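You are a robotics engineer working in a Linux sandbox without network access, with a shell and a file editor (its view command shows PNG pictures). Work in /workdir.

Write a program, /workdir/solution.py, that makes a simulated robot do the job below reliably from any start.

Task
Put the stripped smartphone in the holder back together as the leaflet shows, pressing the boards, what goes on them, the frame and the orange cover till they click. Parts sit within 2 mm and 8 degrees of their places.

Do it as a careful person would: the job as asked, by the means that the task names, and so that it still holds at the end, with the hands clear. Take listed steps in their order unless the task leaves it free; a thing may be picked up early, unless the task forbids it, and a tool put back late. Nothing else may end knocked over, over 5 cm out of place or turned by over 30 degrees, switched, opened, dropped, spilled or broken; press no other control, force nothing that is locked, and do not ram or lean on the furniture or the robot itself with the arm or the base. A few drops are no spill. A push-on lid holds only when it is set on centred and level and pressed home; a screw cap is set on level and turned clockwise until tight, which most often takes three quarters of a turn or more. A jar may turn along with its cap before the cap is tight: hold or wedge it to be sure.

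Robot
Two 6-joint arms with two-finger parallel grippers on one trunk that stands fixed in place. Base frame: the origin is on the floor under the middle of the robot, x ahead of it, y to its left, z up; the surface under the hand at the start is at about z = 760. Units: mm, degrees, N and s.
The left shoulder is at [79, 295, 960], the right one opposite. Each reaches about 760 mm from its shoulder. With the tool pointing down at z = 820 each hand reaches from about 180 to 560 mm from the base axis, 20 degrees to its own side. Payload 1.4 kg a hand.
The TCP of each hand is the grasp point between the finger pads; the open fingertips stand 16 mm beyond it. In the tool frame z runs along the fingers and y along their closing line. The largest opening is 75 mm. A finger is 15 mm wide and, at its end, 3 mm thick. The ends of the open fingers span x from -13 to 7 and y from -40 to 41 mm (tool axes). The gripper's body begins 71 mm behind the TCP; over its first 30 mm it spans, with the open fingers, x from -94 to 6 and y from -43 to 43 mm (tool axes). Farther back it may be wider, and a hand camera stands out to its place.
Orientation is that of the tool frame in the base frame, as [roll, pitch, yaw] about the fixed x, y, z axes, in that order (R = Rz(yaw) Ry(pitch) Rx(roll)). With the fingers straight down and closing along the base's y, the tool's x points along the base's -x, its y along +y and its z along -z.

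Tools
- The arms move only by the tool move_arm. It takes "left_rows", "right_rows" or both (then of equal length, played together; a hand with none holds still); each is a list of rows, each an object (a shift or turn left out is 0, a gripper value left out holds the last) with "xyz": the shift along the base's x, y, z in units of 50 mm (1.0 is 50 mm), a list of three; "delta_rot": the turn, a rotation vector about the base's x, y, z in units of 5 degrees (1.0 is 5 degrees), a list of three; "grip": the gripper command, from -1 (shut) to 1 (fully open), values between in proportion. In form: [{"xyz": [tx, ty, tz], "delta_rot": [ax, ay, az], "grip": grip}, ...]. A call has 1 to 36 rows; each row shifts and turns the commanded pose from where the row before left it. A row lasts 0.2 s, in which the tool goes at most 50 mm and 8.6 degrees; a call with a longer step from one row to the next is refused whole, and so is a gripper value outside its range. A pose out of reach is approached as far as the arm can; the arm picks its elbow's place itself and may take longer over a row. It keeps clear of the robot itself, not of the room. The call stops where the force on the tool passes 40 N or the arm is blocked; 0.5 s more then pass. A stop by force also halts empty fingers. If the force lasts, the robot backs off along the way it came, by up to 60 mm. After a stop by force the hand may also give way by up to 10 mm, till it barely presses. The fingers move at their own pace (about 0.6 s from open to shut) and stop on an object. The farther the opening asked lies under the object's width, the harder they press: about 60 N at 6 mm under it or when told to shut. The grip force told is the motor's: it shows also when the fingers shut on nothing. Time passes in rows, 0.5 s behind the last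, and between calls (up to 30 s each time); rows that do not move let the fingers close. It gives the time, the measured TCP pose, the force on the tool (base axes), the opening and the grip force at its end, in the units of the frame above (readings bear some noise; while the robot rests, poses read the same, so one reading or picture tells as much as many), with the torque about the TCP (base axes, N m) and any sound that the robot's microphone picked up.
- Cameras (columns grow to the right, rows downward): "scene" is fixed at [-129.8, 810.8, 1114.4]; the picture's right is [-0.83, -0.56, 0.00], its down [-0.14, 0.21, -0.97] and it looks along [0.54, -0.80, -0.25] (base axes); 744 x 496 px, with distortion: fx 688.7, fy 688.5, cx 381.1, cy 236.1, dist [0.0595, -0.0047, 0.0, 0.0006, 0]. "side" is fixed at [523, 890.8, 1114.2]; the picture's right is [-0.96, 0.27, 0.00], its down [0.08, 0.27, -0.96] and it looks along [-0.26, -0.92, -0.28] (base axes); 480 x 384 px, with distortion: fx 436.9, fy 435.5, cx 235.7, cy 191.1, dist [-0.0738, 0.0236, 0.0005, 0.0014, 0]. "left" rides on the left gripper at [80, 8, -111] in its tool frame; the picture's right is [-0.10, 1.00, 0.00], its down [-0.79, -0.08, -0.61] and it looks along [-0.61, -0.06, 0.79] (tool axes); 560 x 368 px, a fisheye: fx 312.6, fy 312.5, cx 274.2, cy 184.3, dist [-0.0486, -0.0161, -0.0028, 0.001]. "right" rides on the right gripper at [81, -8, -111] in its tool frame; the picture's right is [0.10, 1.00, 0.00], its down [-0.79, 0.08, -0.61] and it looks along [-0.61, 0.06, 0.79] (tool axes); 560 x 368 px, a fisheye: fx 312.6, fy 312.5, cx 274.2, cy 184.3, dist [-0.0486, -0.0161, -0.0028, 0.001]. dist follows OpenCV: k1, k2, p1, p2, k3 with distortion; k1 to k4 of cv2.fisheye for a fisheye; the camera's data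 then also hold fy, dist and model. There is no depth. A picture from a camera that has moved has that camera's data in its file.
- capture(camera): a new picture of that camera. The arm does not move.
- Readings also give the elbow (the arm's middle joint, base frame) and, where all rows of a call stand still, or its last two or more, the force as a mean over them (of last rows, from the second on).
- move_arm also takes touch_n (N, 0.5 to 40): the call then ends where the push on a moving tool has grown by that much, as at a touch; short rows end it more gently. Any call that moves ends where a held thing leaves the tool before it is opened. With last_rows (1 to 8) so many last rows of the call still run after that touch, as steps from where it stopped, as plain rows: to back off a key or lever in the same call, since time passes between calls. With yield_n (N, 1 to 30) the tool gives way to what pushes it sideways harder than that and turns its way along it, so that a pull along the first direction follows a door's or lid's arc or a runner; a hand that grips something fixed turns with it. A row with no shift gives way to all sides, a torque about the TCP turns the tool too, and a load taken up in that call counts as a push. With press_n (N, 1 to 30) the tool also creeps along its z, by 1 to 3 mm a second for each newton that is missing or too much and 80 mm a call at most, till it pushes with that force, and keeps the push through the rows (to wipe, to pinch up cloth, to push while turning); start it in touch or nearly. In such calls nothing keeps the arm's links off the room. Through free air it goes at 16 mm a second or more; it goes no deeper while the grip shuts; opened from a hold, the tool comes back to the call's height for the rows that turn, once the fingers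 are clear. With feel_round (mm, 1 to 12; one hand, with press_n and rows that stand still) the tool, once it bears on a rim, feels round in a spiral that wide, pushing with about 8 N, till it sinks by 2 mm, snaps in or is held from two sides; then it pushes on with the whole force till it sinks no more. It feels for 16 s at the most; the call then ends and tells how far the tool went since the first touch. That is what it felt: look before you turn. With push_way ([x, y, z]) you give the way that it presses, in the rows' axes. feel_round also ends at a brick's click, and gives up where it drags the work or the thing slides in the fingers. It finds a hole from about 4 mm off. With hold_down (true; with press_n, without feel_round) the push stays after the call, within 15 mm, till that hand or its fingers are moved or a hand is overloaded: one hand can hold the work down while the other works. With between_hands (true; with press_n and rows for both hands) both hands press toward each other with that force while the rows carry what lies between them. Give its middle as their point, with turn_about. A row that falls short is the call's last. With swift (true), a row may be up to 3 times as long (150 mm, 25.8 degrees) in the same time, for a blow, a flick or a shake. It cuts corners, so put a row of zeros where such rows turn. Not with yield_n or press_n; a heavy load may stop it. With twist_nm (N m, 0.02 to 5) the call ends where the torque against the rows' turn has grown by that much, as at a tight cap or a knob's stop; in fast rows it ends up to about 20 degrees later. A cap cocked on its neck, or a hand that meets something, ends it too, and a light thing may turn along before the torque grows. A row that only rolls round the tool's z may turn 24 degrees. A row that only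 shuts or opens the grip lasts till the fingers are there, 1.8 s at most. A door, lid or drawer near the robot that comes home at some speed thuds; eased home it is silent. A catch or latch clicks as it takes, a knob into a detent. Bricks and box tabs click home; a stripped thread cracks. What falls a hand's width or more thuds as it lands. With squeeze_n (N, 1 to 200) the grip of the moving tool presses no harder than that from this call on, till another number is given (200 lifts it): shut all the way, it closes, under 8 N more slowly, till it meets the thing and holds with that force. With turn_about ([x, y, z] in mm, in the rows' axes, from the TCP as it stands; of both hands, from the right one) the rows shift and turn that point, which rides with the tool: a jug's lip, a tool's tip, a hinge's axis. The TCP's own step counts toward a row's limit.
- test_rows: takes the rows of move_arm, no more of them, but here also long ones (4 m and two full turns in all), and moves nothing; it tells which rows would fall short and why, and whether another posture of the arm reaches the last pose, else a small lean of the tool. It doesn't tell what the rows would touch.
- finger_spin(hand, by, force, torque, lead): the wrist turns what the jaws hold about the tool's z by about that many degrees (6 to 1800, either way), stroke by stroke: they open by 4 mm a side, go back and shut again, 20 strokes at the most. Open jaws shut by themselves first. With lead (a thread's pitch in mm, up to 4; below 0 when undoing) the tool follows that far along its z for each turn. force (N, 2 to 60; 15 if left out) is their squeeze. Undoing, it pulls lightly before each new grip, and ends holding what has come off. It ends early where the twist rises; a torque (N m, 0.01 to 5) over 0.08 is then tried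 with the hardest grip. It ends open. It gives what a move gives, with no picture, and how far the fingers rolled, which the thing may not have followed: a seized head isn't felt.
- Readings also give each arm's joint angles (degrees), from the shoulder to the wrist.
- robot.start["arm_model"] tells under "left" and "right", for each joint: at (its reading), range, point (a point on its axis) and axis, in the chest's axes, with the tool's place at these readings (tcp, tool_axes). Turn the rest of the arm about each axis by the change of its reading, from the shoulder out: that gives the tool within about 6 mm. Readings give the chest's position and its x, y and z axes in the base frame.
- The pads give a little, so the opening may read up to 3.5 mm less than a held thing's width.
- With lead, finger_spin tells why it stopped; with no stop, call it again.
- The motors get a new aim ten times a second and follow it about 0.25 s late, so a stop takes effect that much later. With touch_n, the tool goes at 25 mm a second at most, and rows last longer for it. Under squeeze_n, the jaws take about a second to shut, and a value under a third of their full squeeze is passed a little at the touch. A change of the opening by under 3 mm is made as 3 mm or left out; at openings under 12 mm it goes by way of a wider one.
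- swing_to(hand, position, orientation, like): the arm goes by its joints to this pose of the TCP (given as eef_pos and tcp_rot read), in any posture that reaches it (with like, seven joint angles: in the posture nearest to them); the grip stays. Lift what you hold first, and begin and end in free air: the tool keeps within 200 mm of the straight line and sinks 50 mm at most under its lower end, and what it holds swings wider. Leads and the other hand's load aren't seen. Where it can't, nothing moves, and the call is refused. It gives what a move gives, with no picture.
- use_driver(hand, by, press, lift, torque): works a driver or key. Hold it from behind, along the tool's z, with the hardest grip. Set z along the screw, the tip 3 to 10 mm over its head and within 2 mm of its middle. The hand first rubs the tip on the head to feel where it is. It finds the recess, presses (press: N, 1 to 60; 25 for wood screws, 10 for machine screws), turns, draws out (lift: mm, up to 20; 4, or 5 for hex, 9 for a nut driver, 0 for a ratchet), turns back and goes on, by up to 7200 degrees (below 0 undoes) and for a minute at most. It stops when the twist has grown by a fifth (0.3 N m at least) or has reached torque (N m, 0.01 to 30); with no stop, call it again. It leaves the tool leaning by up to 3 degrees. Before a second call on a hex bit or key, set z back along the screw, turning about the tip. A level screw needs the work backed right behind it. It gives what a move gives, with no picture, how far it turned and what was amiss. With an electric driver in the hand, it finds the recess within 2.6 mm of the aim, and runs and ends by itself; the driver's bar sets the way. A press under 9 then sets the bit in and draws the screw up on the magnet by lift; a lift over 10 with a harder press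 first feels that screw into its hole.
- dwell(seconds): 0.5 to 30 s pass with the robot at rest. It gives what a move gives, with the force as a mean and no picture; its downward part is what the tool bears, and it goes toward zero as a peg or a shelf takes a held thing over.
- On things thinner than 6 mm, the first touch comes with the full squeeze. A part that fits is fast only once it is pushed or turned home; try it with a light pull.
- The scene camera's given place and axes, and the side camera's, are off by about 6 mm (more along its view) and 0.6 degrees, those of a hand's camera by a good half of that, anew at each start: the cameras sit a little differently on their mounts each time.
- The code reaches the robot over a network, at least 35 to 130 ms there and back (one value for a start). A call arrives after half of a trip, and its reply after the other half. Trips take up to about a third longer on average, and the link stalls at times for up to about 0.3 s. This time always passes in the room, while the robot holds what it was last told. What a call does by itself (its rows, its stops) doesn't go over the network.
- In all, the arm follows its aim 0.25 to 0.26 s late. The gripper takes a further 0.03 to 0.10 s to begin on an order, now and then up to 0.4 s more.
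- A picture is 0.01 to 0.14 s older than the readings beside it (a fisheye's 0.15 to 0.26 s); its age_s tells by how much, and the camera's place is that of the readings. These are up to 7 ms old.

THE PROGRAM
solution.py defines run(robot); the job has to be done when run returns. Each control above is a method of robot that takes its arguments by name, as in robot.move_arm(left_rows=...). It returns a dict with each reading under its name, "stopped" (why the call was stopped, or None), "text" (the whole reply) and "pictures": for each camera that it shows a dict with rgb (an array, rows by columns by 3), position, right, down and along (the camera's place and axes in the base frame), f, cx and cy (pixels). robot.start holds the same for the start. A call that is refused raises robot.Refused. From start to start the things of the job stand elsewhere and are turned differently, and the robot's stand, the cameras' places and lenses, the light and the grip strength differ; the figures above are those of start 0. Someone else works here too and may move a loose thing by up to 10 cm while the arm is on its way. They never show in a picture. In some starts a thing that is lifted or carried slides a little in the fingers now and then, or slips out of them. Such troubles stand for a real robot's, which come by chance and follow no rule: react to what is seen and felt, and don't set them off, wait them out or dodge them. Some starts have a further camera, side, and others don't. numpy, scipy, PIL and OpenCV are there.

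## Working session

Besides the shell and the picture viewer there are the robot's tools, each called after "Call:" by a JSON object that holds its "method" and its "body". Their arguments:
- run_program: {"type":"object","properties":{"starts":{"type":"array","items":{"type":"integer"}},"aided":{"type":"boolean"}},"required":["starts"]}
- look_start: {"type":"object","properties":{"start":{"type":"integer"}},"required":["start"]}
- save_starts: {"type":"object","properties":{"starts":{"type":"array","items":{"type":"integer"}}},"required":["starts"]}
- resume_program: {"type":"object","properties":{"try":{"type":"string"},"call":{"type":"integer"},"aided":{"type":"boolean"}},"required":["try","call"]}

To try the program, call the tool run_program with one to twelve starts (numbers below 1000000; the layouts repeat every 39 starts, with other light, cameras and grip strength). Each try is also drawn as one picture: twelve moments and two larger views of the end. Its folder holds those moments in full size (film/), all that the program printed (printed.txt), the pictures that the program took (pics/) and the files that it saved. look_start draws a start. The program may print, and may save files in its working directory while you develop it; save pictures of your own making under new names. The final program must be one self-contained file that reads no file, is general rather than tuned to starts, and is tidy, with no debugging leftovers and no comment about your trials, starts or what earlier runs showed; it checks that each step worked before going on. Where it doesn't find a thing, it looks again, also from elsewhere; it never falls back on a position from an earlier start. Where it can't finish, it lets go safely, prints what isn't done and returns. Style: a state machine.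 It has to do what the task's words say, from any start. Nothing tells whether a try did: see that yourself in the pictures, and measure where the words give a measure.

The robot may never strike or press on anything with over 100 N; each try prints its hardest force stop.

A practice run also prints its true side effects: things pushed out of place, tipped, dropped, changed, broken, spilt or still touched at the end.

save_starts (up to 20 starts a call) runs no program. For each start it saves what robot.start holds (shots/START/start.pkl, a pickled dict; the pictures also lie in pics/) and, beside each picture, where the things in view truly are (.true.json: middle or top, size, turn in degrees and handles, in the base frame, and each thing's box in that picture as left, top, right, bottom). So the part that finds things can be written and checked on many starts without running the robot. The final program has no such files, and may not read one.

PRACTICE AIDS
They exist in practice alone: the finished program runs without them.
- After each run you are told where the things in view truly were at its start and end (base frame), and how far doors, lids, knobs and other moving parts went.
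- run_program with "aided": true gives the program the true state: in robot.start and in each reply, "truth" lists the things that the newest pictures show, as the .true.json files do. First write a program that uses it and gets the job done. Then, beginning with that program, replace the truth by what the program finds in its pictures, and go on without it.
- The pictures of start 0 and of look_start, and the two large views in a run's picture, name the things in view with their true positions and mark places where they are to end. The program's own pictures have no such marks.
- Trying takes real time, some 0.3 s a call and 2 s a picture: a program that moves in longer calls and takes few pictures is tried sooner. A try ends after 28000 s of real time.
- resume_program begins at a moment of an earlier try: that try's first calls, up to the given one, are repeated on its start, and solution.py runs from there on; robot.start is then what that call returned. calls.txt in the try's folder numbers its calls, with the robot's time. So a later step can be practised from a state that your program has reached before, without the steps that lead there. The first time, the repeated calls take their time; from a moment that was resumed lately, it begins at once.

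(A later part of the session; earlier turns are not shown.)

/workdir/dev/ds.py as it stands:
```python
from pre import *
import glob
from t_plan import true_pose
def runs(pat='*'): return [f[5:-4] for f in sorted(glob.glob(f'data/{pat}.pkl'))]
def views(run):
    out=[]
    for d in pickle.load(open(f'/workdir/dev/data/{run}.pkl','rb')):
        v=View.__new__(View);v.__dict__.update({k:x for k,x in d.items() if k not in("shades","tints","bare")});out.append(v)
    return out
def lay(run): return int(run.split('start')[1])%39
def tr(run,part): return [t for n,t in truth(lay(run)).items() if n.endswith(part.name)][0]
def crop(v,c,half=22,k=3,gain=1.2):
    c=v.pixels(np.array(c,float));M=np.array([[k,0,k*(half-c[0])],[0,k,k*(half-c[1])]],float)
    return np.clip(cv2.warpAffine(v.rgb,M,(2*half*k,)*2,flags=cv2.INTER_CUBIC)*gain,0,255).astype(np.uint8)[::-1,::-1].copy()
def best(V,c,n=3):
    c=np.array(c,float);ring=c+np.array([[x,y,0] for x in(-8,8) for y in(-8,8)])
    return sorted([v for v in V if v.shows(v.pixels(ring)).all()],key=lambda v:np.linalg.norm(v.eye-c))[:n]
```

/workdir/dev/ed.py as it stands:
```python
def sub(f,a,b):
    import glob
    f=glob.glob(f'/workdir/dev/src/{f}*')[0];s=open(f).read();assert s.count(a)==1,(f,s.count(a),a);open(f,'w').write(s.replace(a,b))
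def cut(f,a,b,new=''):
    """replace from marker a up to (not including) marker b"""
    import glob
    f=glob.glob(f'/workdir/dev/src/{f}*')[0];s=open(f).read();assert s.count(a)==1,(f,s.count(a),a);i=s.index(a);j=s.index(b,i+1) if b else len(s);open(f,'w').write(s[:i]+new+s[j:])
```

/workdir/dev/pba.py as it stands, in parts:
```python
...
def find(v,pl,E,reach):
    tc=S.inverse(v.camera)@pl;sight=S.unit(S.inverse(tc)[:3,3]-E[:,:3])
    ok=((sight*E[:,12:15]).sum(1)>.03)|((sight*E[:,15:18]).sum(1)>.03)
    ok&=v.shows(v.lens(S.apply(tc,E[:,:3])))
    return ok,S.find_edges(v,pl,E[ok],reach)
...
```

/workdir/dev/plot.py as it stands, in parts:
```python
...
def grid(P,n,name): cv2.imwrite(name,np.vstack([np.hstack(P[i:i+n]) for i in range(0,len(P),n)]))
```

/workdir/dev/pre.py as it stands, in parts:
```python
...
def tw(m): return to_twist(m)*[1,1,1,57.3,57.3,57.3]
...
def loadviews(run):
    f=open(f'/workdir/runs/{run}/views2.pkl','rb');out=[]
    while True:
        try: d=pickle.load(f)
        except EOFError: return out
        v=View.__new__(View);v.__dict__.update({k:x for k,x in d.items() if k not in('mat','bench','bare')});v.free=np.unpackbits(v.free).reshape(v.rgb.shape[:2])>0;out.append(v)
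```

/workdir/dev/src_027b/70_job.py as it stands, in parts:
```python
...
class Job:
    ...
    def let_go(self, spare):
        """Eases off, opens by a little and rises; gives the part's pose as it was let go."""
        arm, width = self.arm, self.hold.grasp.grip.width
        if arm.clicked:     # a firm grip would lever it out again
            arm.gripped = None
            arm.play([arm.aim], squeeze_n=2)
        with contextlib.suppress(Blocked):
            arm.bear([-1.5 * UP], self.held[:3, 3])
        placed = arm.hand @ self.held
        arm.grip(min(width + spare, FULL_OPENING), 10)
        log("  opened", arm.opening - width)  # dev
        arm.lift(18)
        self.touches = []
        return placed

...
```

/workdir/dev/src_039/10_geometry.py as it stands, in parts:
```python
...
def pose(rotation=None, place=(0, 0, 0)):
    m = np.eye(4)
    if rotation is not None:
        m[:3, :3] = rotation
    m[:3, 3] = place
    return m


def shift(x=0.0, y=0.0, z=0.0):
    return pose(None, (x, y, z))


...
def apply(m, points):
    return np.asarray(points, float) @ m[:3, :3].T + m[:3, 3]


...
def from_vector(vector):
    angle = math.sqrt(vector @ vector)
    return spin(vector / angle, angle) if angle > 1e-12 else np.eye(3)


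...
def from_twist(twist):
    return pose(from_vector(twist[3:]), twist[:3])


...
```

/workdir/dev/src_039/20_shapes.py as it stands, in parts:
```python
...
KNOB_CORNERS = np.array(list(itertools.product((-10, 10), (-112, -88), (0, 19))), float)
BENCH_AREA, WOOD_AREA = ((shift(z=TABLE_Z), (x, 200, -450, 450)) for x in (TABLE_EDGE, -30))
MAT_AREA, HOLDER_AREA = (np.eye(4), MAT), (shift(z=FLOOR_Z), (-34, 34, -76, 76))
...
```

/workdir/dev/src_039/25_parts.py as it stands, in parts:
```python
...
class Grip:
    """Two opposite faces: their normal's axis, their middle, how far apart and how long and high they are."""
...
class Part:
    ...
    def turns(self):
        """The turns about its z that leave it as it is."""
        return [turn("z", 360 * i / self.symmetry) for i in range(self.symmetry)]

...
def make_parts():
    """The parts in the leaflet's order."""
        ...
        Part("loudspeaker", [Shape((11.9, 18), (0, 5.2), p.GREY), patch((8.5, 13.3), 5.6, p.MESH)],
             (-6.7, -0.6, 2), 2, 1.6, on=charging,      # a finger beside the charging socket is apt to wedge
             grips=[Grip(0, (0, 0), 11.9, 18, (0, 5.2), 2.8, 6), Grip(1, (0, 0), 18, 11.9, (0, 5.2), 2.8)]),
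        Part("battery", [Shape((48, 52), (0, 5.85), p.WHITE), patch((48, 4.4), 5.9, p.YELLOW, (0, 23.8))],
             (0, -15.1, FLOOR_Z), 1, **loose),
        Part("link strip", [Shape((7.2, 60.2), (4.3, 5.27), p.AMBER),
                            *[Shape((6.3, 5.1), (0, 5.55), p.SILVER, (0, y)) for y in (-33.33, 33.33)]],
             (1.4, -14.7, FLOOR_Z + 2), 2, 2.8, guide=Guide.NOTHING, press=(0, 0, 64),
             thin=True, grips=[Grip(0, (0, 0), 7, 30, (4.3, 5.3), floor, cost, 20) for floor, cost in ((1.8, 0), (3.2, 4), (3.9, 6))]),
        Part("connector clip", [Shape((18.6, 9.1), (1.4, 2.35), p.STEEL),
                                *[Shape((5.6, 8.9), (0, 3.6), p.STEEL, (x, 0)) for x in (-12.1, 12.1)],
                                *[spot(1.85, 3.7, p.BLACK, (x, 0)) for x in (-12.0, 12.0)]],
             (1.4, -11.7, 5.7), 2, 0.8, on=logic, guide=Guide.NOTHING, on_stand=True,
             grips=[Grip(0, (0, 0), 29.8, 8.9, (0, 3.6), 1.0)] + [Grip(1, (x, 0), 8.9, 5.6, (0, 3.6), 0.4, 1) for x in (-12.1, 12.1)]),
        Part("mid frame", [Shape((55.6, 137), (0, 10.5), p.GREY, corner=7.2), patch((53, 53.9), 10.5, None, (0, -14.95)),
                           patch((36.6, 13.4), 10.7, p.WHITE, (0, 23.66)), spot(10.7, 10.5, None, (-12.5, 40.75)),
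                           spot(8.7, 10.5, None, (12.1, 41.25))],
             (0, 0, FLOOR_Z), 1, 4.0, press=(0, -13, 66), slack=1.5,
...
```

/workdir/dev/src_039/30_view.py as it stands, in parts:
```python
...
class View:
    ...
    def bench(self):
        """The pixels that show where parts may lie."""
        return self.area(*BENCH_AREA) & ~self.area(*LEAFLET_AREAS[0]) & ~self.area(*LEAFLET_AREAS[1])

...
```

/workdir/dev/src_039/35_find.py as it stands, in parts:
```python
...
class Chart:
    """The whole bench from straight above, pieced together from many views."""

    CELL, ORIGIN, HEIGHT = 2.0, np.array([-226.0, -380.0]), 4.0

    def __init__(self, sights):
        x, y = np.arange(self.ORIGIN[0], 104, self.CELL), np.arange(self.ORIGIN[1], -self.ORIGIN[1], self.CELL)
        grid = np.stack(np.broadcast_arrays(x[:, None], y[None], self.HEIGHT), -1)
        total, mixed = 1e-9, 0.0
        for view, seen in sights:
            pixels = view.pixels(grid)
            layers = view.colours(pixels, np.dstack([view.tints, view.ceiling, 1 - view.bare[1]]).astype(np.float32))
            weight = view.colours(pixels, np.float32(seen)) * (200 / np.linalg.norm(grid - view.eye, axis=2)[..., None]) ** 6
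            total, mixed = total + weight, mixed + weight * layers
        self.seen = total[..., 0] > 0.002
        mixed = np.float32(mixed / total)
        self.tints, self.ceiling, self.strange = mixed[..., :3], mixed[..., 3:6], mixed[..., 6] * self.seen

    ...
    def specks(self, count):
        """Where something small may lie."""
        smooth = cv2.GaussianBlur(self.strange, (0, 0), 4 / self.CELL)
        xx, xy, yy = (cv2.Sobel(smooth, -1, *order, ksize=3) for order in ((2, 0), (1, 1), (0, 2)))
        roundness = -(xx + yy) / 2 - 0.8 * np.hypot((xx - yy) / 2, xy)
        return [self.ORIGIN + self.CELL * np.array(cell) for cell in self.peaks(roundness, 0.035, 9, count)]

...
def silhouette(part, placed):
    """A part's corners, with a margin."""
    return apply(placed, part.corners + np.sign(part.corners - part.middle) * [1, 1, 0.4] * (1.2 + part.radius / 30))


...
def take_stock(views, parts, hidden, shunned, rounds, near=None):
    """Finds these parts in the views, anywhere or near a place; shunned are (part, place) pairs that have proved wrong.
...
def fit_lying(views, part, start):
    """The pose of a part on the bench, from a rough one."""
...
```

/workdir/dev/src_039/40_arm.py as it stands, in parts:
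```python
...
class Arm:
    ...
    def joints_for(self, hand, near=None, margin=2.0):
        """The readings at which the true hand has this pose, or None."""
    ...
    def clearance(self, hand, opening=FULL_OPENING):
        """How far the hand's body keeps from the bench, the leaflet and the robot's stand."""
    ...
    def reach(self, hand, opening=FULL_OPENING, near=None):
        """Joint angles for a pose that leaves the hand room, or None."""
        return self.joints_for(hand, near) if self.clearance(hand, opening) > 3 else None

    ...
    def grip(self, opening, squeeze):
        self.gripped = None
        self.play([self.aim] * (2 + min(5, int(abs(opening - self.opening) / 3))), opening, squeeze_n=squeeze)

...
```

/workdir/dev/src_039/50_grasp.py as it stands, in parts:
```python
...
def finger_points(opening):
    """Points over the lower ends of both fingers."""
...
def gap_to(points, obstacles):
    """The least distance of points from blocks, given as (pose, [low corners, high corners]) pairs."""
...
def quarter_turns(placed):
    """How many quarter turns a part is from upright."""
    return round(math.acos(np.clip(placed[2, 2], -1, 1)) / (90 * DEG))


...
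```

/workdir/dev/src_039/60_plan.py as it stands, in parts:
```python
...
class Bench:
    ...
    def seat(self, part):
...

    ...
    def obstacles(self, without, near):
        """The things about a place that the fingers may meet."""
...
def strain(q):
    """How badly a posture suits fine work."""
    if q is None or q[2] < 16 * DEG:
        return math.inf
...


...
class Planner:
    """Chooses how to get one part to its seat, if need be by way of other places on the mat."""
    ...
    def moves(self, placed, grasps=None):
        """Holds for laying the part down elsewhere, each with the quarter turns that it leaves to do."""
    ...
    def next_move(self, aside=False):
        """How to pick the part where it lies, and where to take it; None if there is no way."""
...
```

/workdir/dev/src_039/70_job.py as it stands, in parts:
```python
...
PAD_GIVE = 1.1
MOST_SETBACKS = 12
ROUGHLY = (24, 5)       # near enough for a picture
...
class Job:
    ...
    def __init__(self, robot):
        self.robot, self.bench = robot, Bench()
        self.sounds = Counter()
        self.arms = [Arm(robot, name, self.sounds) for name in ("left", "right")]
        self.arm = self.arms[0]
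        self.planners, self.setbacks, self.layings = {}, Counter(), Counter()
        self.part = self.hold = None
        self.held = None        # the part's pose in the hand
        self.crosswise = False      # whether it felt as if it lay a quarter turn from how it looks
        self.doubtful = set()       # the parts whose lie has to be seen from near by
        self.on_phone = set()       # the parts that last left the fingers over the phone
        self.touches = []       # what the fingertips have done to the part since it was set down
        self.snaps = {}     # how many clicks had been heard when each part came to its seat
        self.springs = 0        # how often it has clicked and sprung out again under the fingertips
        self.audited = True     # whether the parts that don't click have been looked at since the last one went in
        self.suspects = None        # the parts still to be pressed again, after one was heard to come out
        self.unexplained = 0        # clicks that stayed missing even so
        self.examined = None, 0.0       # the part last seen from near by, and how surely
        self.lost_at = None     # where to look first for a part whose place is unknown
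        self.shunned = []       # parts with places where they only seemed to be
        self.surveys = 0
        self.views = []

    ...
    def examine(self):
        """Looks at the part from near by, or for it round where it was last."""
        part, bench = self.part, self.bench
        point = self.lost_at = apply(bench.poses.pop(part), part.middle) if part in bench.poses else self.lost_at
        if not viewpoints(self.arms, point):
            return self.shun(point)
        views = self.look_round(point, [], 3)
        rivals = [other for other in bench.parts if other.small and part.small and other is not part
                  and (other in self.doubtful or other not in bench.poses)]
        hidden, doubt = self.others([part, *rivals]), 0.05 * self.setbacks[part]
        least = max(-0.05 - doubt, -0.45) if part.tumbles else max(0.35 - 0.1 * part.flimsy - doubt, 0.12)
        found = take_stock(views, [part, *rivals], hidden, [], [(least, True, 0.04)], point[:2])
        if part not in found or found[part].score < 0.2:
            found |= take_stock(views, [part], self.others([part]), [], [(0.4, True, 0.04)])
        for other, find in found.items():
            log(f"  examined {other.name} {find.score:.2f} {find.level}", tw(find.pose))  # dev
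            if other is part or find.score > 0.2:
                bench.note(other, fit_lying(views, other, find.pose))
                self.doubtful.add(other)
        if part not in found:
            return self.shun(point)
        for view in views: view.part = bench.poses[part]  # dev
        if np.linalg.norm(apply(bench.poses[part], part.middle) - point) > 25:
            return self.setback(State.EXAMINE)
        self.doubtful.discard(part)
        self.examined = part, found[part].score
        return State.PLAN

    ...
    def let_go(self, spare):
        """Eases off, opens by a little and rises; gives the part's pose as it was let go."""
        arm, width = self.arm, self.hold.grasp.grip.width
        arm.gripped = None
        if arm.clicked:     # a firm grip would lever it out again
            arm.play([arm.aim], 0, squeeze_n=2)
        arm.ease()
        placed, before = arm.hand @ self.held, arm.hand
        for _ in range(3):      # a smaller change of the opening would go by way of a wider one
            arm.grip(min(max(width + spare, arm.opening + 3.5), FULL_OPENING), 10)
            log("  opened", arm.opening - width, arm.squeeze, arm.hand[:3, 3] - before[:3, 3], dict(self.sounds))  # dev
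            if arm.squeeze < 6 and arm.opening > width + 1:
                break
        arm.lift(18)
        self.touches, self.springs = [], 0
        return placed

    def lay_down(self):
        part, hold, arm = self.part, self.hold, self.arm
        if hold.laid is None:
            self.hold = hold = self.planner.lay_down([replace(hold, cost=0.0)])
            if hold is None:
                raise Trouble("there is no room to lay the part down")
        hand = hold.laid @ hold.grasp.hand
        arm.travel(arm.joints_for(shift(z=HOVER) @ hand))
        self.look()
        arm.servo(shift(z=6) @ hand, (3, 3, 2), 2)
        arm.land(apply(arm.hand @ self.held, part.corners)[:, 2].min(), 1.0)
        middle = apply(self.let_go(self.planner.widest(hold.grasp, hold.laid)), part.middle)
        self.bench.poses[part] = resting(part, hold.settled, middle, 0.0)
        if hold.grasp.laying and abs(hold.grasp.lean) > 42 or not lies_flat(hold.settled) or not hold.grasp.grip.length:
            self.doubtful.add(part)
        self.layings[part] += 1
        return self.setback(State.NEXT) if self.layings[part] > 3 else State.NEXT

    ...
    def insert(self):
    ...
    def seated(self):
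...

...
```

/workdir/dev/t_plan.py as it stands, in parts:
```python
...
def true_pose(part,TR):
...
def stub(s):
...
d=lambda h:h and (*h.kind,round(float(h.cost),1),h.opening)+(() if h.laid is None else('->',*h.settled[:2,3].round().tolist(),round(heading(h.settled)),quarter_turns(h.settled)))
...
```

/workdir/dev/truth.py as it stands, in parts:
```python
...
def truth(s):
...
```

View /tmp/a.png

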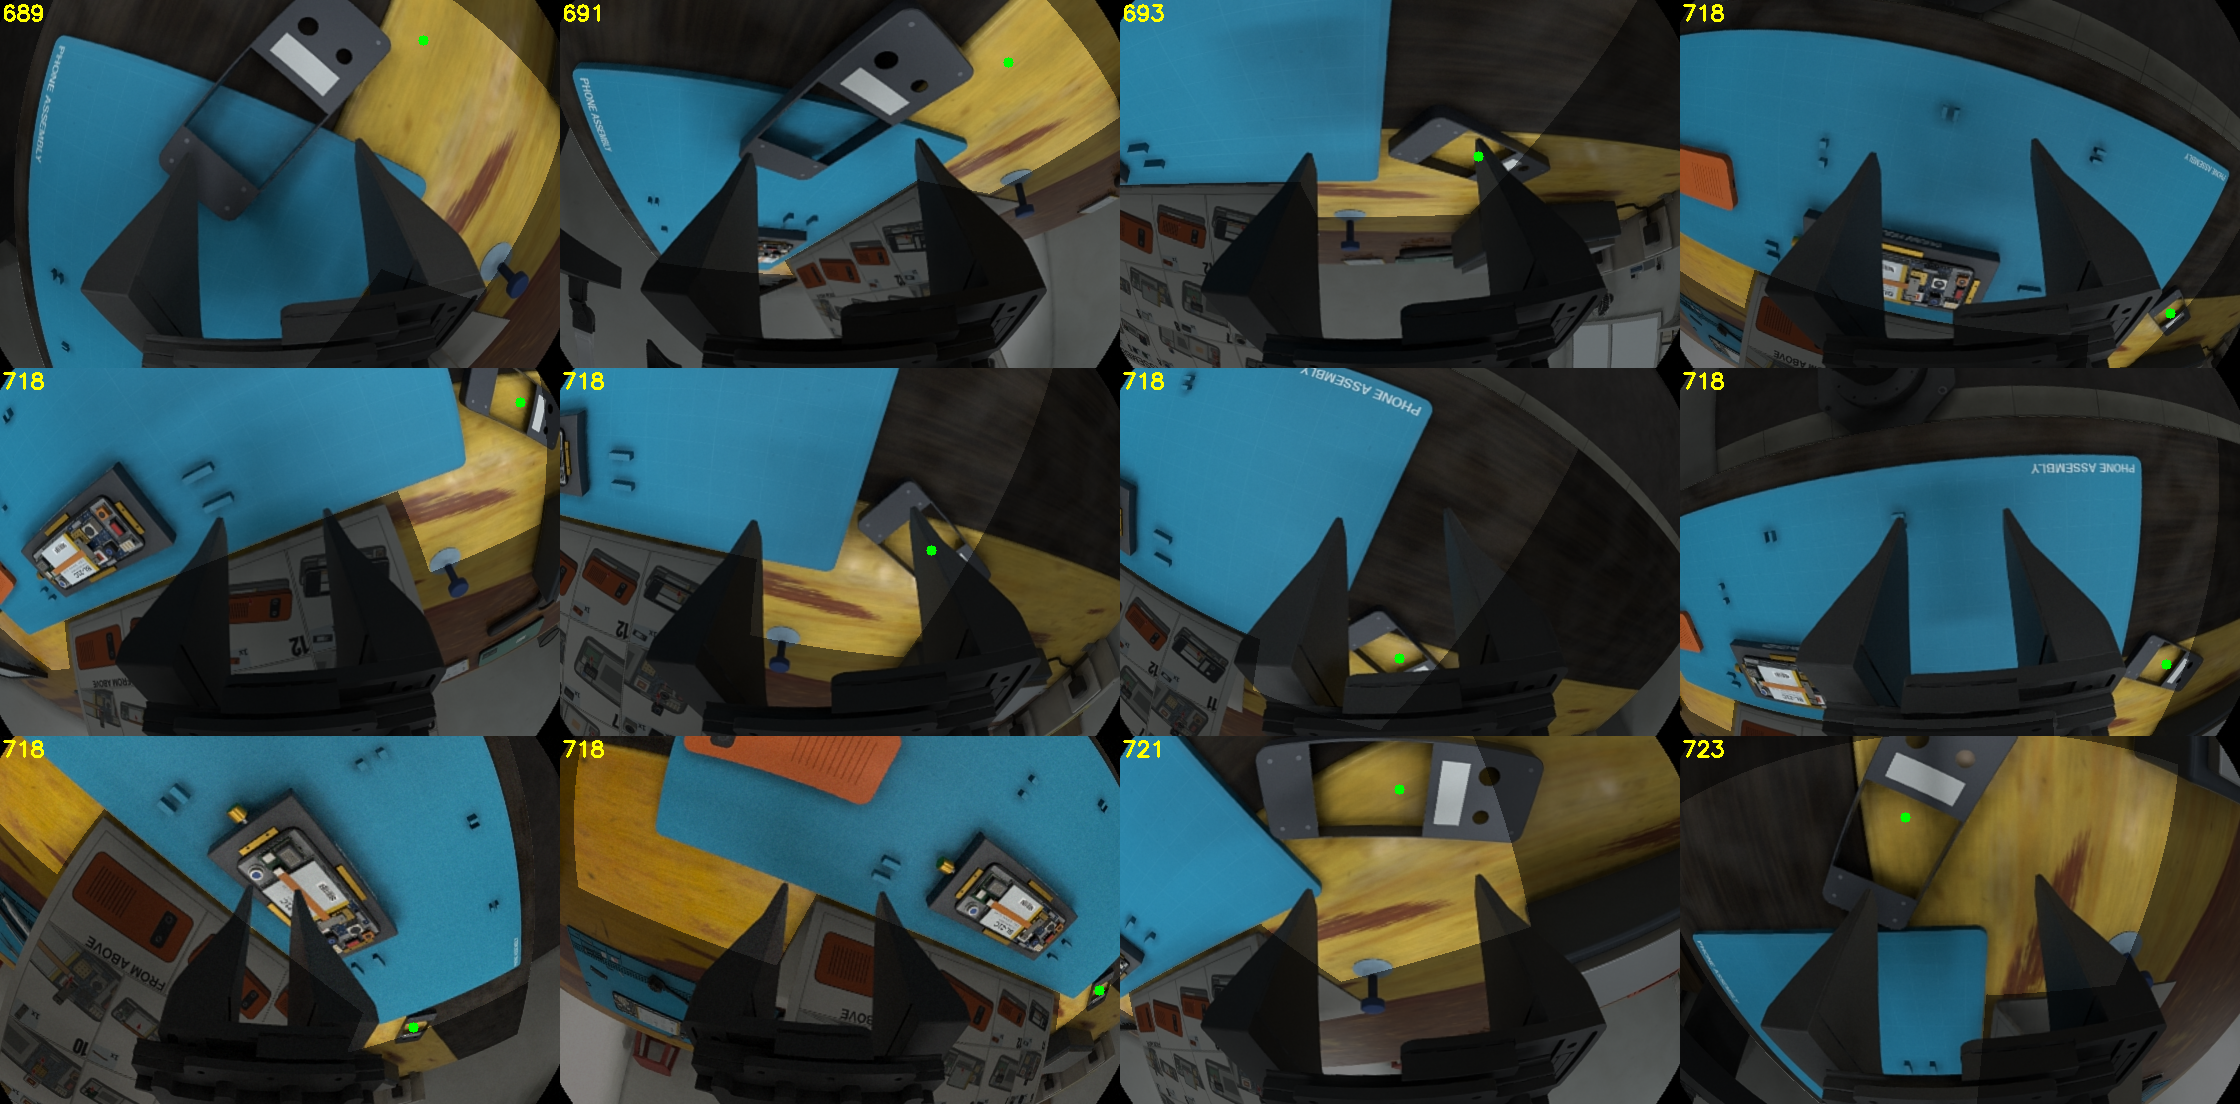

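```bash
cd /workdir/dev; cat t_stock.py; cat > /tmp/t344.py <<'E'
import sys; sys.path.insert(0,'/workdir/dev')
from t_plan import *
arms,b=stub(32)
p=[p for p in b.parts if p.name=='link strip'][0]
for o in b.parts[:12]: b.poses[o]=b.seat(o); b.seated.append(o)
P0=from_twist(np.array([-192.4,-103.3,-2.78,-2.1*DEG,-6.47*DEG,143.89*DEG]))
P0=pose(from_vector(np.array([-2.1,-6.47,143.89])*DEG),[-192.4,-103.3,-2.78])
b.poses[p]=P0
pl=Planner(b,arms,p); things=b.obstacles(p,P0[:3,3])
print(d(pl.next_move()))
for h,left in pl.moves(P0):
  for sym in p.turns()[:1]:
    hand=P0@sym@h.grasp.hand;w=h.grasp.grip.width
    q=h.arm.joints_for(hand)
    if q is None or h.grasp.grip.floor>2: continue
    print(h.kind,round(h.grasp.lean),left,'cost %.1f'%h.cost,'clear %.0f'%h.arm.clearance(hand,w+10),'strain %.1f'%strain(q),'hover',h.arm.reach(shift(z=HOVER)@hand,w+10,q) is not None,'gap',[round(float(gap_to(apply(hand,finger_points(w+k)),things)),1) for k in (10,4)],(q/DEG).round(),apply(hand,TIP).round())
print(arms[0].chain.limits/DEG)
E
python /tmp/t344.py | awk 'NR==1 || NR%3==0' | cut -c1-220 | head -50
```

```text
from ds import *
from t_plan import true_pose
def report(run,V):
    TR=truth(lay(run));parts=make_parts();t=time.process_time()
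    F=take_stock(V,parts,[HOLDER_CORNERS,KNOB_CORNERS],[],SURVEY_ROUNDS);out=[];sc=[]
    for p in parts:
        q,tilt=true_pose(p,TR);c=tr(run,p)['w']
        if p not in F: out.append(f'MISSING {p.name} {c} tilt {tilt}');sc.append('--');continue
        f=F[p];m=apply(f.pose,p.middle);e=np.linalg.norm((m-c)[:2]);n=360/p.symmetry;dy=(heading(f.pose)-heading(q)+n/2)%n-n/2;ft=np.degrees(np.arccos(min(1,f.pose[2,2])));sc.append(f'{f.score*100:.0f}')
        if e>4 or (abs(dy)>16 and p.symmetry<12 and tilt<50) or abs(ft-tilt)>9 or abs(m[2]-c[2])>3.5 or f.score<.25 or tilt>15: out.append(f'{"WRONG "+str(m.round()) if e>8 else ""}{p.name} {c} e {e:.1f} dz {m[2]-c[2]:.1f} dy {dy:.0f} tilt {ft:.0f}/{tilt} sc {f.score:.2f}')
    print(run,len(V),f'cpu {time.process_time()-t:.0f}',' '.join(sc),end='');print('',*out,sep='\n    ',flush=True)
if __name__=='__main__':
    S.DEBUG='-d' in sys.argv
    for pat in sys.argv[1:]:
      for run in runs(pat): report(run,views(run))
('right', 0, -90, -2, -0.0, 17)
('left', 0, 90, 1) 5 0 cost -3.8 clear -24 strain 1.3 hover False gap [-0.2, -0.2] [ 75.  68.  42.  70.  89. -51.] [-192. -103.   -0.]
('right', 0, -90, -4) -38 0 cost -3.3 clear 1 strain 0.0 hover True gap [-3.8, -3.0] [ 46.  44. 107.  61.  94.  -7.] [-198. -112.   -1.]
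('right', 0, -90, -1) -5 0 cost -3.0 clear -5 strain 0.0 hover False gap [0.9, 0.9] [ 43.  15. 137.  28.  89. -11.] [-190. -100.    1.]
('left', 0, 90, 2) 20 0 cost -2.6 clear -15 strain 0.0 hover False gap [-0.5, -0.5] [ 71.  55.  66.  50.  77. -54.] [-194. -105.    1.]
('left', 0, -90, -4) -38 0 cost -2.4 clear 1 strain 0.0 hover True gap [-4.0, -4.0] [ 57.  49.  95.  23.  59. 114.] [-195. -108.   -1.]
('right', 0, -90, -2) -20 0 cost -2.2 clear 4 strain 0.0 hover True gap [-0.2, -0.2] [ 45.  28. 122.  44.  92.  -9.] [-192. -103.    1.]
('right', 0, -90, -1) -5 0 cost -1.9 clear -2 strain 0.0 hover False gap [1.6, 1.6] [ 43.  16. 136.  29.  89. -11.] [-187.  -96.    2.]
('left', 0, 90, 4) 35 0 cost -1.5 clear -4 strain 0.0 hover True gap [-0.9, -0.9] [ 66.  48.  82.  34.  64. -56.] [-195. -107.    2.]
('left', 0, 90, 5) 45 0 cost -1.5 clear 6 strain 0.0 hover True gap [-4.0, -4.0] [ 63.  46.  90.  23.  54. -56.] [-195. -107.   -0.]
('left', 0, -90, -2) -20 0 cost -1.1 clear 7 strain 0.0 hover True gap [0.2, 0.2] [ 61.  48.  86.  40.  76. 116.] [-189.  -99.    2.]
('right', 0, -90, 2) 25 0 cost -1.0 clear -45 strain 0.0 hover False gap [-1.4, -0.4] [ 36. -11. 168.  -6.  81. -16.] [-194. -105.    2.]
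('left', 0, 90, 2) 20 0 cost -0.6 clear -9 strain 0.0 hover False gap [0.4, 0.4] [ 70.  54.  68.  49.  77. -55.] [-188.  -97.    2.]
('right', 0, -90, 2) 25 0 cost 0.0 clear -45 strain 0.0 hover False gap [-0.5, 0.9] [ 35. -12. 169.  -6.  80. -16.] [-197. -109.    1.]
[[-148.  -88.    2.  -88.    2. -118.]
```

```bash
cd /workdir/dev; for s in 341 344; do awk '/^== PLAN wide/{on=1} /^== PLAN main/{on=0} on' ../runs/039_start$s/log.txt | cut -c1-150 | grep "examined w\|hold\|shut\|missed\|found w\|not here\|spot\|flipped\|held" | head -48; grep END ../runs/039_start$s/log.txt; done; grep END ../runs/039*/log.txt | cut -c1-250
```

```text
  examined wide camera 0.08 -6.0 [-199.12   45.49   -1.     64.24  -76.62  -76.62]
  hold ('left', 0, 90, -10) 14.0 (0, 0) [-168.54  -17.47    5.     87.76  -23.51  -23.51]
  spot 0.21 [ 0.53 -0.    0.39 -0.   -1.34 -0.  ]
  held share 0.31 like 0.46 [-0.04 -0.76  0.03 -0.74 -0.02 -0.01]
  shut -1.0 out 2.42 2.8
  examined wide camera 0.49 0.0 [-174.25  -22.85    5.     35.23  106.21  106.21]
  hold ('left', 0, 90, -5) -3.6 (0, 0) [-170.    -20.      0.     -0.     -0.    150.01]
  spot 0.28 [ 0.29  0.   -0.46  0.   -4.02  0.  ]
  held share 0.34 like 0.51 [ 0.11  1.36 -0.01  0.45  0.1   0.01]
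  shut -1.2 out -2.11 2.8
  examined wide camera 0.74 0.0 [-170.83  -20.5     5.85  155.9    90.01    0.  ]
  hold ('left', 1, 0, -21) 20.3 (0, 0) [-168.54  -17.47    5.     90.74   52.39  -90.74]
  spot 1.2 [-0.    0.    0.    0.    0.    1.34]
  held share 0.81 like 0.21 [-0.03  0.    1.72 -0.    1.04 -0.05]
  shut -1.2 out -3.99 2.8
  examined wide camera 0.37 0.0 [-170.84  -19.13    5.     40.55  101.9   101.9 ]
  hold ('left', 0, 90, -10) 13.8 (0, 0) [-168.54  -17.47    5.     87.76  -23.51  -23.51]
  spot 0.7 [-0.41 -0.   -0.26 -0.    4.02 -0.  ]
  held share 0.26 like 0.54 [ 0.05 -0.84  0.03 -0.92 -0.03 -0.01]
  shut -0.9 out 2.19 2.8
  examined wide camera 0.53 0.0 [-173.41  -22.01    5.     35.23  106.21  106.21]
  hold ('left', 0, 90, -5) -3.6 (0, 0) [-170.    -20.      0.     -0.     -0.    150.01]
  spot 0.15 [ 0.84 -0.    0.22 -0.   -5.36 -0.  ]
  held share 0.43 like 0.31 [ 0.11  1.58 -0.01  0.39  0.1   0.03]
  shut -1.0 out -0.63 2.8
  examined wide camera 0.62 0.0 [-171.67  -23.67    0.      0.      0.     63.35]
  hold ('left', 0, 90, 0) -3.5 (0, 0) False
  spot 0.43 [-0.16  0.29 -0.   -0.   -0.   -1.34]
  held share 0.66 like 0.38 [ 0.12  0.02  1.4  -0.16  0.01  0.13]
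  shut -1.2 out 1.59 2.8
  held share 0.75 like 0.36 [ 0.1   0.02  1.11 -0.22  0.02  0.1 ]
  shut -1.2 out 2.38 2.8
  held share 0.48 like 0.57 [ 0.1   0.16 -0.04 -0.88 -0.    0.12]
  held share 0.41 like 0.54 [-0.15 -0.03 -0.13 -1.19 -0.07  0.03]
END t 1803.5 cpu 158.64 setbacks {'earpiece': 2, 'charging board': 1, 'wide camera': 2}
  examined wide camera 0.02 0.0 [ 76.83 270.67   0.     0.     0.    46.6 ]
  hold ('left', 1, 0, 4) 0.5 (0, 0) False
  spot 0.17 [-1.63 -2.34  0.   -0.   -0.   -6.64]
  missed -10.0 38.8 None
  not here [ 73.51 270.07  -0.01]
  found wide camera -0.12 -6.0 [ 86.25 283.5   -1.    67.67 -71.75 -71.75]
  examined wide camera 0.06 -6.0 [ 88.88 284.51  -1.    73.75 -61.83 -61.83]
  examined wide camera -0.04 -6.0 [ 87.74 285.17  -1.    72.33 -64.33 -64.33]
  examined wide camera 0.18 -6.0 [ 88.09 284.5   -1.    70.84 -66.81 -66.81]
  hold ('left', 1, 105, 0) 34.2 (0, 0) [-130.8    57.19    5.     16.63  118.75  118.75]
  spot -0.24 [ 2.75 -0.   -1.05  0.    1.34 -0.  ]
  held share 0.25 like 0.05 [-0.03 -0.32 -0.11 -0.21 -0.01 -0.2 ]
  shut -3.07 out -3.23 0
  examined wide camera 0.62 0.0 [-126.49   57.93    5.      7.25 -123.83 -123.83]
  hold ('left', 0, 90, -5) -3.4 (0, 0) [-130.   60.    0.   -0.    0.  -30.]
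  spot 0.44 [ 0.14  0.   -0.33  0.   -2.68  0.  ]
  held share 0.41 like 0.33 [ 0.01  1.23 -0.01  0.85 -0.02 -0.05]
  shut -1.3 out -0.72 2.8
  examined wide camera 0.71 0.0 [-127.33   60.33    5.85  150.37   98.96    0.  ]
  hold ('left', 1, 180, -21) 20.3 (0, 0) [ -52.53  118.54    5.   -110.41  -29.58 -110.41]
  spot 1.11 [-0.29  0.17  0.   -0.   -0.    2.68]
  held share 0.87 like 0.19 [-0.14  0.    0.88  0.   -1.43  0.12]
  shut -1.3 out -2.56 2.8
  examined wide camera 0.48 0.0 [-48.82 121.41   5.    82.86 -41.59 -41.59]
  hold ('left', 0, 90, -5) -3.4 (0, 0) [-130.   60.    0.   -0.    0.  -30.]
  spot 0.36 [ 0.14 -0.    0.75 -0.   -4.02 -0.  ]
  held share 0.41 like 0.25 [-0.    1.35 -0.01  1.03  0.   -0.  ]
  shut -1.3 out -1.42 2.8
  examined wide camera 0.72 0.0 [-128.5    60.33    5.85  155.9    90.01    0.  ]
  hold ('left', 1, 180, -21) 20.3 (0, 0) [ -52.53  118.54    5.   -110.41  -29.58 -110.41]
  spot 1.17 [ 0.   -0.    0.   -0.   -0.    5.36]
  held share 0.90 like 0.20 [ 0.03  0.    1.2  -0.   -0.86  0.05]
  shut -1.3 out -3.29 2.8
  examined wide camera 0.49 0.0 [-53.91 117.45   5.    45.44  97.57  97.57]
  hold ('left', 0, -90, 6) -3.3 (0, 0) [-130.   60.    0.    0.    0.  -30.]
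  spot 1.02 [ 0.25  0.   -0.1  -0.    4.02  0.  ]
  held share 0.77 like 0.17 [0.   0.35 0.02 0.22 0.05 0.  ]
  shut -1.3 out 0.01 2.8
  examined wide camera 0.68 0.0 [-130.    60.5    0.     0.     0.    60. ]
  hold ('left', 0, -90, 0) -3.2 (0, 0) False
  spot 0.66 [-0.33 -0.76  0.    0.    0.    0.  ]
  held share 0.75 like 0.36 [-0.03 -0.03  0.77  1.    0.    0.01]
  shut -1.3 out 2.34 2.8
  held share 0.66 like 0.61 [-0.03  0.03 -0.19  1.15  0.02  0.11]
END t 1841.2 cpu 228.37 setbacks {'headphone module': 2, 'wide camera': 7, 'link strip': 9}
../runs/039_start335/log.txt:END t 1485.9 cpu 117.95 setbacks {'headphone module': 2, 'earpiece': 5, 'loudspeaker': 1}
../runs/039_start336/log.txt:END t 1477.9 cpu 136.09 setbacks {'headphone module': 1, 'vibration motor': 3, 'logic board': 1}
../runs/039_start337/log.txt:END t 1469.4 cpu 93.92 setbacks {'wide camera': 1}
../runs/039_start338/log.txt:END t 1659.7 cpu 152.72 setbacks {'earpiece': 2, 'main camera': 2}
../runs/039_start339/log.txt:END t 1263.1 cpu 109.77 setbacks {'vibration motor': 1}
../runs/039_start340/log.txt:END t 1334.5 cpu 109.9 setbacks {'earpiece': 2}
../runs/039_start341/log.txt:END t 1803.5 cpu 158.64 setbacks {'earpiece': 2, 'charging board': 1, 'wide camera': 2}
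../runs/039_start342/log.txt:END t 1875.2 cpu 134.89 setbacks {'earpiece': 1, 'link strip': 1}
../runs/039_start343/log.txt:END t 2226.4 cpu 214.92 setbacks {'selfie camera': 2, 'vibration motor': 3, 'sim reader': 1, 'earpiece': 9, 'rear cover': 4}
../runs/039_start344/log.txt:END t 1841.2 cpu 228.37 setbacks {'headphone module': 2, 'wide camera': 7, 'link strip': 9}
../runs/039_start345/log.txt:END t 1876.9 cpu 140.59 setbacks {'earpiece': 2, 'sim reader': 1, 'rear cover': 3}
../runs/039_start346/log.txt:END t 1449.9 cpu 169.16 setbacks {'mid frame': 9, 'rear cover': 1}
```

```bash
cd /workdir/dev; grep -B4 TROUBLE ../runs/039*/log.txt | cut -c13-230 | grep -v "near share\|held share"; ./pl '039*343' rear 1200;  ./pl '039*345' rear 1200; ./pl '039*343' earpiece 1500; ./pl '039*337' connector 800
```

```text
start335/log.txt-  hold ('right', 1, 0, 0) -4.1 (0, 0) False
start335/log.txt-== PICK loudspeaker t 1014.3 cpu 86
start335/log.txt-  spot 1.25 [-0.99  0.39  0.    0.    0.   -1.34]
start335/log.txt:TROUBLE the right hand met something stopped in row 3 (right hand): the force on the tool passed its limit at 40 N (the readings are from after the stop); the commanded pose is now the measured one

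start338/log.txt-  hold ('right', 0, 90, -14) 17.3 (0, 0) [-151.69  -97.08    5.95   87.76   23.51   23.51]
start338/log.txt-== PICK main camera t 946.0 cpu 95
start338/log.txt-  spot 0.49 [-0.44  0.04 -0.    0.    0.    0.  ]
start338/log.txt:TROUBLE the right arm doesn't reach that far None

start342/log.txt-  shut -1.1 out 1.93 1.8
start342/log.txt-== INSERT link strip t 1419.8 cpu 111
start342/log.txt-  q [ 14.36  69.24  36.79  59.78  78.41 101.27]
start342/log.txt:TROUBLE the part slipped out of the fingers stopped in row 3 (left hand): the held thing left the tool; the commanded pose is now the measured one

start343/log.txt-  landed 2 [-0.39  0.04  3.08] -> [0.85 1.43 0.42] yaw 0.5
start343/log.txt-  dragged 0 [-1.68 -1.21 -0.5  -0.06  0.78  1.32  2.14  2.56]
start343/log.txt-  dragged 1 [2.49]
start343/log.txt-  cornered [-1.  1.] [-2.4  -0.17  0.43] yaw 0.8
start343/log.txt:TROUBLE the left hand met something stopped in row 14 (left hand): the arm was blocked (hand on something outside); the commanded pose is now the measured one

start345/log.txt-  lift short 3.06 6.6
start345/log.txt-  landed 10 [ 0.18 -0.84  4.51] -> [ 2.13 -0.66  4.8 ] yaw 0.5
start345/log.txt-  dragged 1 [0.3  4.03]
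start345/log.txt:TROUBLE the left hand met something stopped in row 2 (left hand): the arm was blocked (hand on something outside); the commanded pose is now the measured one
039_start343  =EXAMINE hold (right, 0, -90, 4) hold (right, 0, -90, 4) shut -1.25 out 2.54 4.0 =LAY_DOWN O 11-1 =EXAMINE hold (left, 0, -90, 4) shut -1.25 out 3.41 4.0 L [0.87 0.58 0.56] yaw 0.3 cornered [-1. 1.] [-0.67 -1.8 0.36] yaw 0.6 O 11-1 S 0.24 [0.92 -3.06 3.88 -0.02 -2.13 3.8] S 0.11 [-0.84 -0.32 4.35 -0.29 -0.74 3.2] =EXAMINE =SURVEY S 0.01 [2.06 0.11 -0.72 -0.55 0.04 0.31] S 0.15 [1.01 -0.07 0.16 -0.44 0.44 0.12] =PRESS
039_start345  hold (right, 0, -90, 4) shut -1.35 out 4.88 4.0 =LAY_DOWN O 10-0 hold (left, 0, -90, 4) shut -1.35 out 4.34 4.0 L [1.65 0.28 3.76] yaw 0.3 L [-0.18 1.31 2.12] yaw 0.2 cornered [-1. 1.] [-0.31 -0.05 0.58] yaw 0.0 O 10-0 S 0.17 [-2.75 2.94 5.34 -1.71 -0.01 0.6] S 0.17 [0.33 -1.78 2.89 0.52 -0.89 3.28] hold (left, 0, 90, -3) spot on holder 0.72 0.6 [-0.85 2.51 0.81 -0.55 -3.22 -2.52] shut -1.05 out 5.15 4.0 L [0.78 -1.98 -0.04] yaw 0.5 L [0.13 -1.13 0.46] yaw 0.6 cornered [-1. 1.] [-0.1 -0.73 -0.06] yaw 0.5 O 10-0 S 0.35 [0.53 1.37 3.5 0.12 -2.34 2.68] hold (left, 0, 90, -3) spot on holder 0.84 0.57 [-0.89 -0.22 1.79 -2. -3.51 -2.39] missed -59.05 46.1 None S 0.83 [0.08 0.09 1.64 -0.12 0.05 1.25] =PRESS P False P True
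039_start343  hold (left, 1, 0, 4) shut -1.25 out 2.4 3.0 L [1.06 0.26 0.58] yaw -0.2 cornered [1. 1.] [1.74 0.39 -0.33] yaw 0.1 level [2.32 0.58 0.07 -1. -0.12 -0.07] O 0-0 S 1.00 [0.24 0.28 0.03 -0.01 -0.01 0.13] S -0.22 [-0.6 8.77 0.48 -6.26 7.01 43.68] S -0.23 [0.62 7.9 -0.3 -10.95 1.09 52.57] =EXAMINE =SURVEY S 0.05 [-4.05 9.11 5.19 0.41 1.05 -41.37] S -0.17 [-3.56 9.03 4.92 0.13 0.65 -45.94] S 0.78 [-0.69 17.19 0.68 -5.67 4.83 -66.52] hold (left, 0, 90, 5) spot on holder 0.63 0.51 [0.36 -1.39 0.01 0.57 -3.5 3.6] missed -13.95 34.1 None S -0.34 [-0.1 0.07 -0.04 -0.01 0.01 -0.] S -0.37 [-0.32 0.06 -0.03 -0.01 0. 0.6] S 0.33 [-0.5 20.55 -0.24 -5.02 -0.96 -51.15] hold (left, 1, 0, 4) spot on holder 0.41 0.35 [-1.49 1.5 -0.17 -0.37 0.28 -2.39] missed -6.45 0.0 None S -0.30 [-0.19 0.25 0.01 -0.01 -0.01 0.14] S -0.40 [-0.48 0.37 -0.04 -0.01 -0.01 -0.73] S 0.25 [-4.71 20.45 -0.2 3.3 -2.35 -45.28] S 1.20 [-3.52 22.7 -2.76 -1.11 0. -87.69] hold (left, 0, 90, 3) spot on holder 0.91 0.59 [0. -0.71 -0.13 -0.89 0.5 0.77] shut -1.25 out 4.06 3.0 =LAY_DOWN O 7-0 hold (left, 1, 0, 3) shut -1.25 out 2.91 3.0 L [0.99 0.11 0.77] yaw 0.6 cornered [-1. 1.] [-0.47 0.21 -0.7] yaw 0.7 level [0.4 0.53 -0.81 -0.69 0.26 0.24] O 7-0 S 1.04 [0.14 0.06 0.01 -0. 0.01 0.76]
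039_start337  hold (left, 0, -90, 3) shut -0.9 out -0.41 1.0 L [2.83 1.51 1.12] yaw 0.2 L [-0.33 -0.2 0.77] yaw 0.1 P False P False L [1.64 0.88 0.92] yaw 0.0 L [-0.49 -0.22 0.8] yaw -0.2 P False P False O 8-0 S 0.39 [-0.33 0.37 1.41 0.93 -0.11 -6.55] =PRESS P True
```

```bash
cd /workdir/dev; cat > /tmp/e2.py <<'E'
import sys; sys.path.insert(0,'/workdir/dev')
from ed import *
sub('20','(x, 200, -450, 450)','(x, 200, -520, 520)')
sub('35','np.array([-226.0, -380.0]), 4.0','np.array([-226.0, -500.0]), 4.0')
sub('35','np.arange(self.ORIGIN[0], 104, self.CELL)','np.arange(self.ORIGIN[0], 180, self.CELL)')
sub('35','''        self.seen = total[..., 0] > 0.002
''','''        self.seen, self.remote = total[..., 0] > 0.002, (grid[..., 0] > MAT[1] + 24) | (np.abs(grid[..., 1]) > MAT[3] + 50)
''')
sub('35','''        roundness = -(xx + yy) / 2 - 0.8 * np.hypot((xx - yy) / 2, xy)
''','''        roundness = (-(xx + yy) / 2 - 0.8 * np.hypot((xx - yy) / 2, xy)) / np.float32(1 + self.remote)
''')
sub('25','''thin=True, grips=[Grip(0, (0, 0), 7, 30, (4.3, 5.3), floor, cost, 20) for floor, cost in ((1.8, 0), (3.2, 4), (3.9, 6))]),''',
'''thin=True, grips=[Grip(0, (0, 0), 7, 30, (4.3, 5.3), floor, cost, 20) for floor, cost in ((1.8, 0), (3.2, 4), (3.9, 6))]
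             + [Grip(0, (0, y), 7, 18, (4.3, 5.3), 1.8, 3, 20, seats=False) for y in (-19, 19)]),''')
sub('70','MOST_SETBACKS = 12','MOST_SETBACKS = 16')
sub('70','''        self.on_phone = set() ''','''        self.overturned = set()     # the parts that were seen upside down: on their side, it is known where their top is
        self.on_phone = set() ''')
sub('70','''        point = self.lost_at = apply(bench.poses.pop(part), part.middle) if part in bench.poses else self.lost_at
''','''        last = bench.poses.pop(part, None)
        point = self.lost_at = self.lost_at if last is None else apply(last, part.middle)
''')
sub('70','''            if other is part or find.score > 0.2:
''','''            if other is part and part in self.overturned and last is not None and quarter_turns(last) == quarter_turns(find.pose) == 1 \\
                    and last[:3, 2] @ find.pose[:3, 2] < -0.6:
                find.pose = find.pose @ part.flip
            if other is part or find.score > 0.2:
''')
sub('70','''        self.layings[part] += 1
''','''        if quarter_turns(hold.turned) == 2:
            self.overturned.add(part)
        self.layings[part] += 1
''')
sub('70','''        placed, before = arm.hand @ self.held, arm.hand
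''','''        placed = arm.hand @ self.held
        before = arm.hand  # dev
''')
E
python /tmp/e2.py; python /tmp/t344.py | head -1; cat > /tmp/t346.py <<'E'
import sys; sys.path.insert(0,'/workdir/dev')
from t_plan import *
V=[v for v in loadviews('039_start346') if v.tag[1]=='mid frame']
arms,b=stub(34); p=b.parts[-2]; c=b.parts[-1]
hid=[HOLDER_CORNERS,KNOB_CORNERS,silhouette(c,b.poses[c])]
for name,vs in (('exam',V[:3]),('survey',V[3:15]),('exam2',V[15:18]),('survey2',V[18:30])):
    t=time.process_time()
    f=take_stock(vs,[p],hid,[],SURVEY_ROUNDS if 'surv' in name else [(0.4,True,0.04)])
    print(name,[v.n for v in vs][:3],[(round(float(x.score),2),x.level,tw(x.pose)) for x in f.values()],round(time.process_time()-t,1))
    if f and name=='exam2':
        b.poses[p]=fit_lying(vs,p,f[p].pose); print(tw(b.poses[p]),d(Planner(b,arms,p).next_move()))
E
python /tmp/t346.py
```

```text
('right', 0, -90, -2, -0.0, 17)
exam [689, 691, 693] [(0.59, None, array([-28.  , 335.6 ,  -0.37,  -4.34,  -0.69, -17.99]))] 5.7
survey [718, 718, 718] [(0.93, -6.0, array([ 36. , 407.2,  -6. ,   0. ,   0. , -30. ]))] 8.9
exam2 [721, 723, 725] [(0.64, -6.0, array([ 36. , 406.4,  -6. ,   0. ,   0. , -30. ]))] 6.4
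[ 36.08 406.74  -5.93  -0.12  -0.   -30.1 ] ('left', 0, 90, 2, -13.1, 65.6, '->', -70.0, 260.0, -90, 0)
survey2 [750, 750, 750] [(0.74, -6.0, array([ 36.  , 407.2 ,  -6.  ,   0.  ,   0.  , -29.33]))] 9.7Traceback (most recent call last):
  File "/tmp/t344.py", line 16, in <module>
    print(h.kind,round(h.grasp.lean),left,'cost %.1f'%h.cost,'clear %.0f'%h.arm.clearance(hand,w+10),'strain %.1f'%strain(q),'hover',h.arm.reach(shift(z=HOVER)@hand,w+10,q) is not None,'gap',[round(float(gap_to(apply(hand,finger_points(w+k)),things)),1) for k in (10,4)],(q/DEG).round(),apply(hand,TIP).round())
    ~~~~~^^^^^^^^^^^^^^^^^^^^^^^^^^^^^^^^^^^^^^^^^^^^^^^^^^^^^^^^^^^^^^^^^^^^^^^^^^^^^^^^^^^^^^^^^^^^^^^^^^^^^^^^^^^^^^^^^^^^^^^^^^^^^^^^^^^^^^^^^^^^^^^^^^^^^^^^^^^^^^^^^^^^^^^^^^^^^^^^^^^^^^^^^^^^^^^^^^^^^^^^^^^^^^^^^^^^^^^^^^^^^^^^^^^^^^^^^^^^^^^^^^^^^^^^^^^^^^^^^^^^^^^^^^^^^^^^^^^^^^^^^^^^^^^^^^^^^^^^^^^^^^
BrokenPipeError: [Errno 32] Broken pipe
```

```bash
cd /workdir/dev; cat > /tmp/t344b.py <<'E'
import sys; sys.path.insert(0,'/workdir/dev')
from t_plan import *
rng=np.random.default_rng(0)
for k in range(8):
    arms,b=stub(32)
    dx=rng.uniform(-4,14)
    for a in arms:
        a.base=shift(dx,rng.normal()*8,0)@a.base; a.state[6:12]+=rng.normal(size=6)*np.array([1,1,1.5,2,2,2])*DEG*.6
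    p=[p for p in b.parts if p.name=='link strip'][0]
    for o in b.parts[:12]: b.poses[o]=b.seat(o); b.seated.append(o)
    b.poses[p]=pose(from_vector(np.array([-2.1,-6.47,143.89])*DEG),[-192.4,-103.3,-2.78])
    h=Planner(b,arms,p).next_move(); print(round(dx),d(h),h and h.grasp.grip.middle,h and apply(h.turned@h.grasp.hand,TIP))
E
cat > /tmp/treg.py <<'E'
import sys; sys.path.insert(0,'/workdir/dev')
from t_plan import *
import re
for run in sys.argv[1:]:
    V=loadviews(run)[:12]; parts=make_parts(); t=time.process_time()
    F=take_stock(V,parts,[HOLDER_CORNERS,KNOB_CORNERS],[],SURVEY_ROUNDS)
    old={}
    for l in open(f'/workdir/runs/{run}/log.txt'):
        m=re.match(r'  found (\D+) (-?[\d.]+) (\S+) \[(.*)\]',l)
        if m: old[m[1]]=(float(m[2]),np.array(m[4].split(),float))
        if l.startswith('== NEXT'): break
    out=[]
    TR=truth(int(run.split('start')[1])%39)
    for p in parts:
        c=true_pose(p,TR)[0][:2,3]
        n=F.get(p); o=old.get(p.name)
        en=n and np.linalg.norm(n.pose[:2,3]-c); eo=o and np.linalg.norm(o[1][:2]-c)
        if not n or not o or en>7 or eo>7 or abs(n.score-o[0])>.12: out.append(f'{p.name} true {c} new {n and (round(float(n.score),2),n.pose[:2,3].round())} old {o and (o[0],o[1][:2])}')
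    print(run,round(time.process_time()-t),*out,sep='\n    ',flush=True)
E
python /tmp/t344b.py; (python /tmp/treg.py 039_start336 039_start338 039_start344 038_start327 > /tmp/r1.txt 2>&1 &  python /tmp/treg.py 039_start341 038_start330 038_start333 037_start314 > /tmp/r2.txt 2>&1; wait); cat /tmp/r1.txt /tmp/r2.txt
```

```text
7 ('left', 0, -90, -2, -3.7, 17, '->', -110.0, 60.0, 90, 0) (0, -19) [-183.84  -91.51    2.6 ]
-1 ('right', 0, -90, -2, -0.0, 17) (0, 0) [-188.49  -97.92    1.38]
8 ('left', 0, -90, -2, -3.7, 17, '->', -110.0, 60.0, 90, 0) (0, -19) [-183.84  -91.51    2.6 ]
12 ('right', 0, -90, -2, -2.3, 17, '->', -110.0, 80.0, 30, 0) (0, -19) [-180.32  -86.67    3.14]
3 ('left', 0, -90, -2, -3.7, 17, '->', -110.0, 60.0, 90, 0) (0, -19) [-183.84  -91.51    2.6 ]
14 ('left', 0, -90, -4, 7.7, 17, '->', -110.0, 60.0, 150, 0) (0, -19) [-186.77  -95.55    2.4 ]
-4 ('right', 0, -90, -2, -0.0, 17) (0, 0) [-188.49  -97.92    1.38]
13 ('left', 0, -90, -2, -2.3, 17, '->', -110.0, 60.0, 90, 0) (0, -19) [-180.32  -86.67    3.14]
039_start336
    42
    vibration motor true [ 45. 136.] new (-0.4, array([78., 78.])) old (-0.4, array([77.81, 77.58]))
039_start338
    38
039_start344
    38
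038_start327
    40
039_start341
    43
038_start330
    38
038_start333
    38
037_start314
    42
    main camera true [-195.   94.] new (-0.42, array([-196.,   92.])) old (-0.1, array([-185.15,  296.78]))
```

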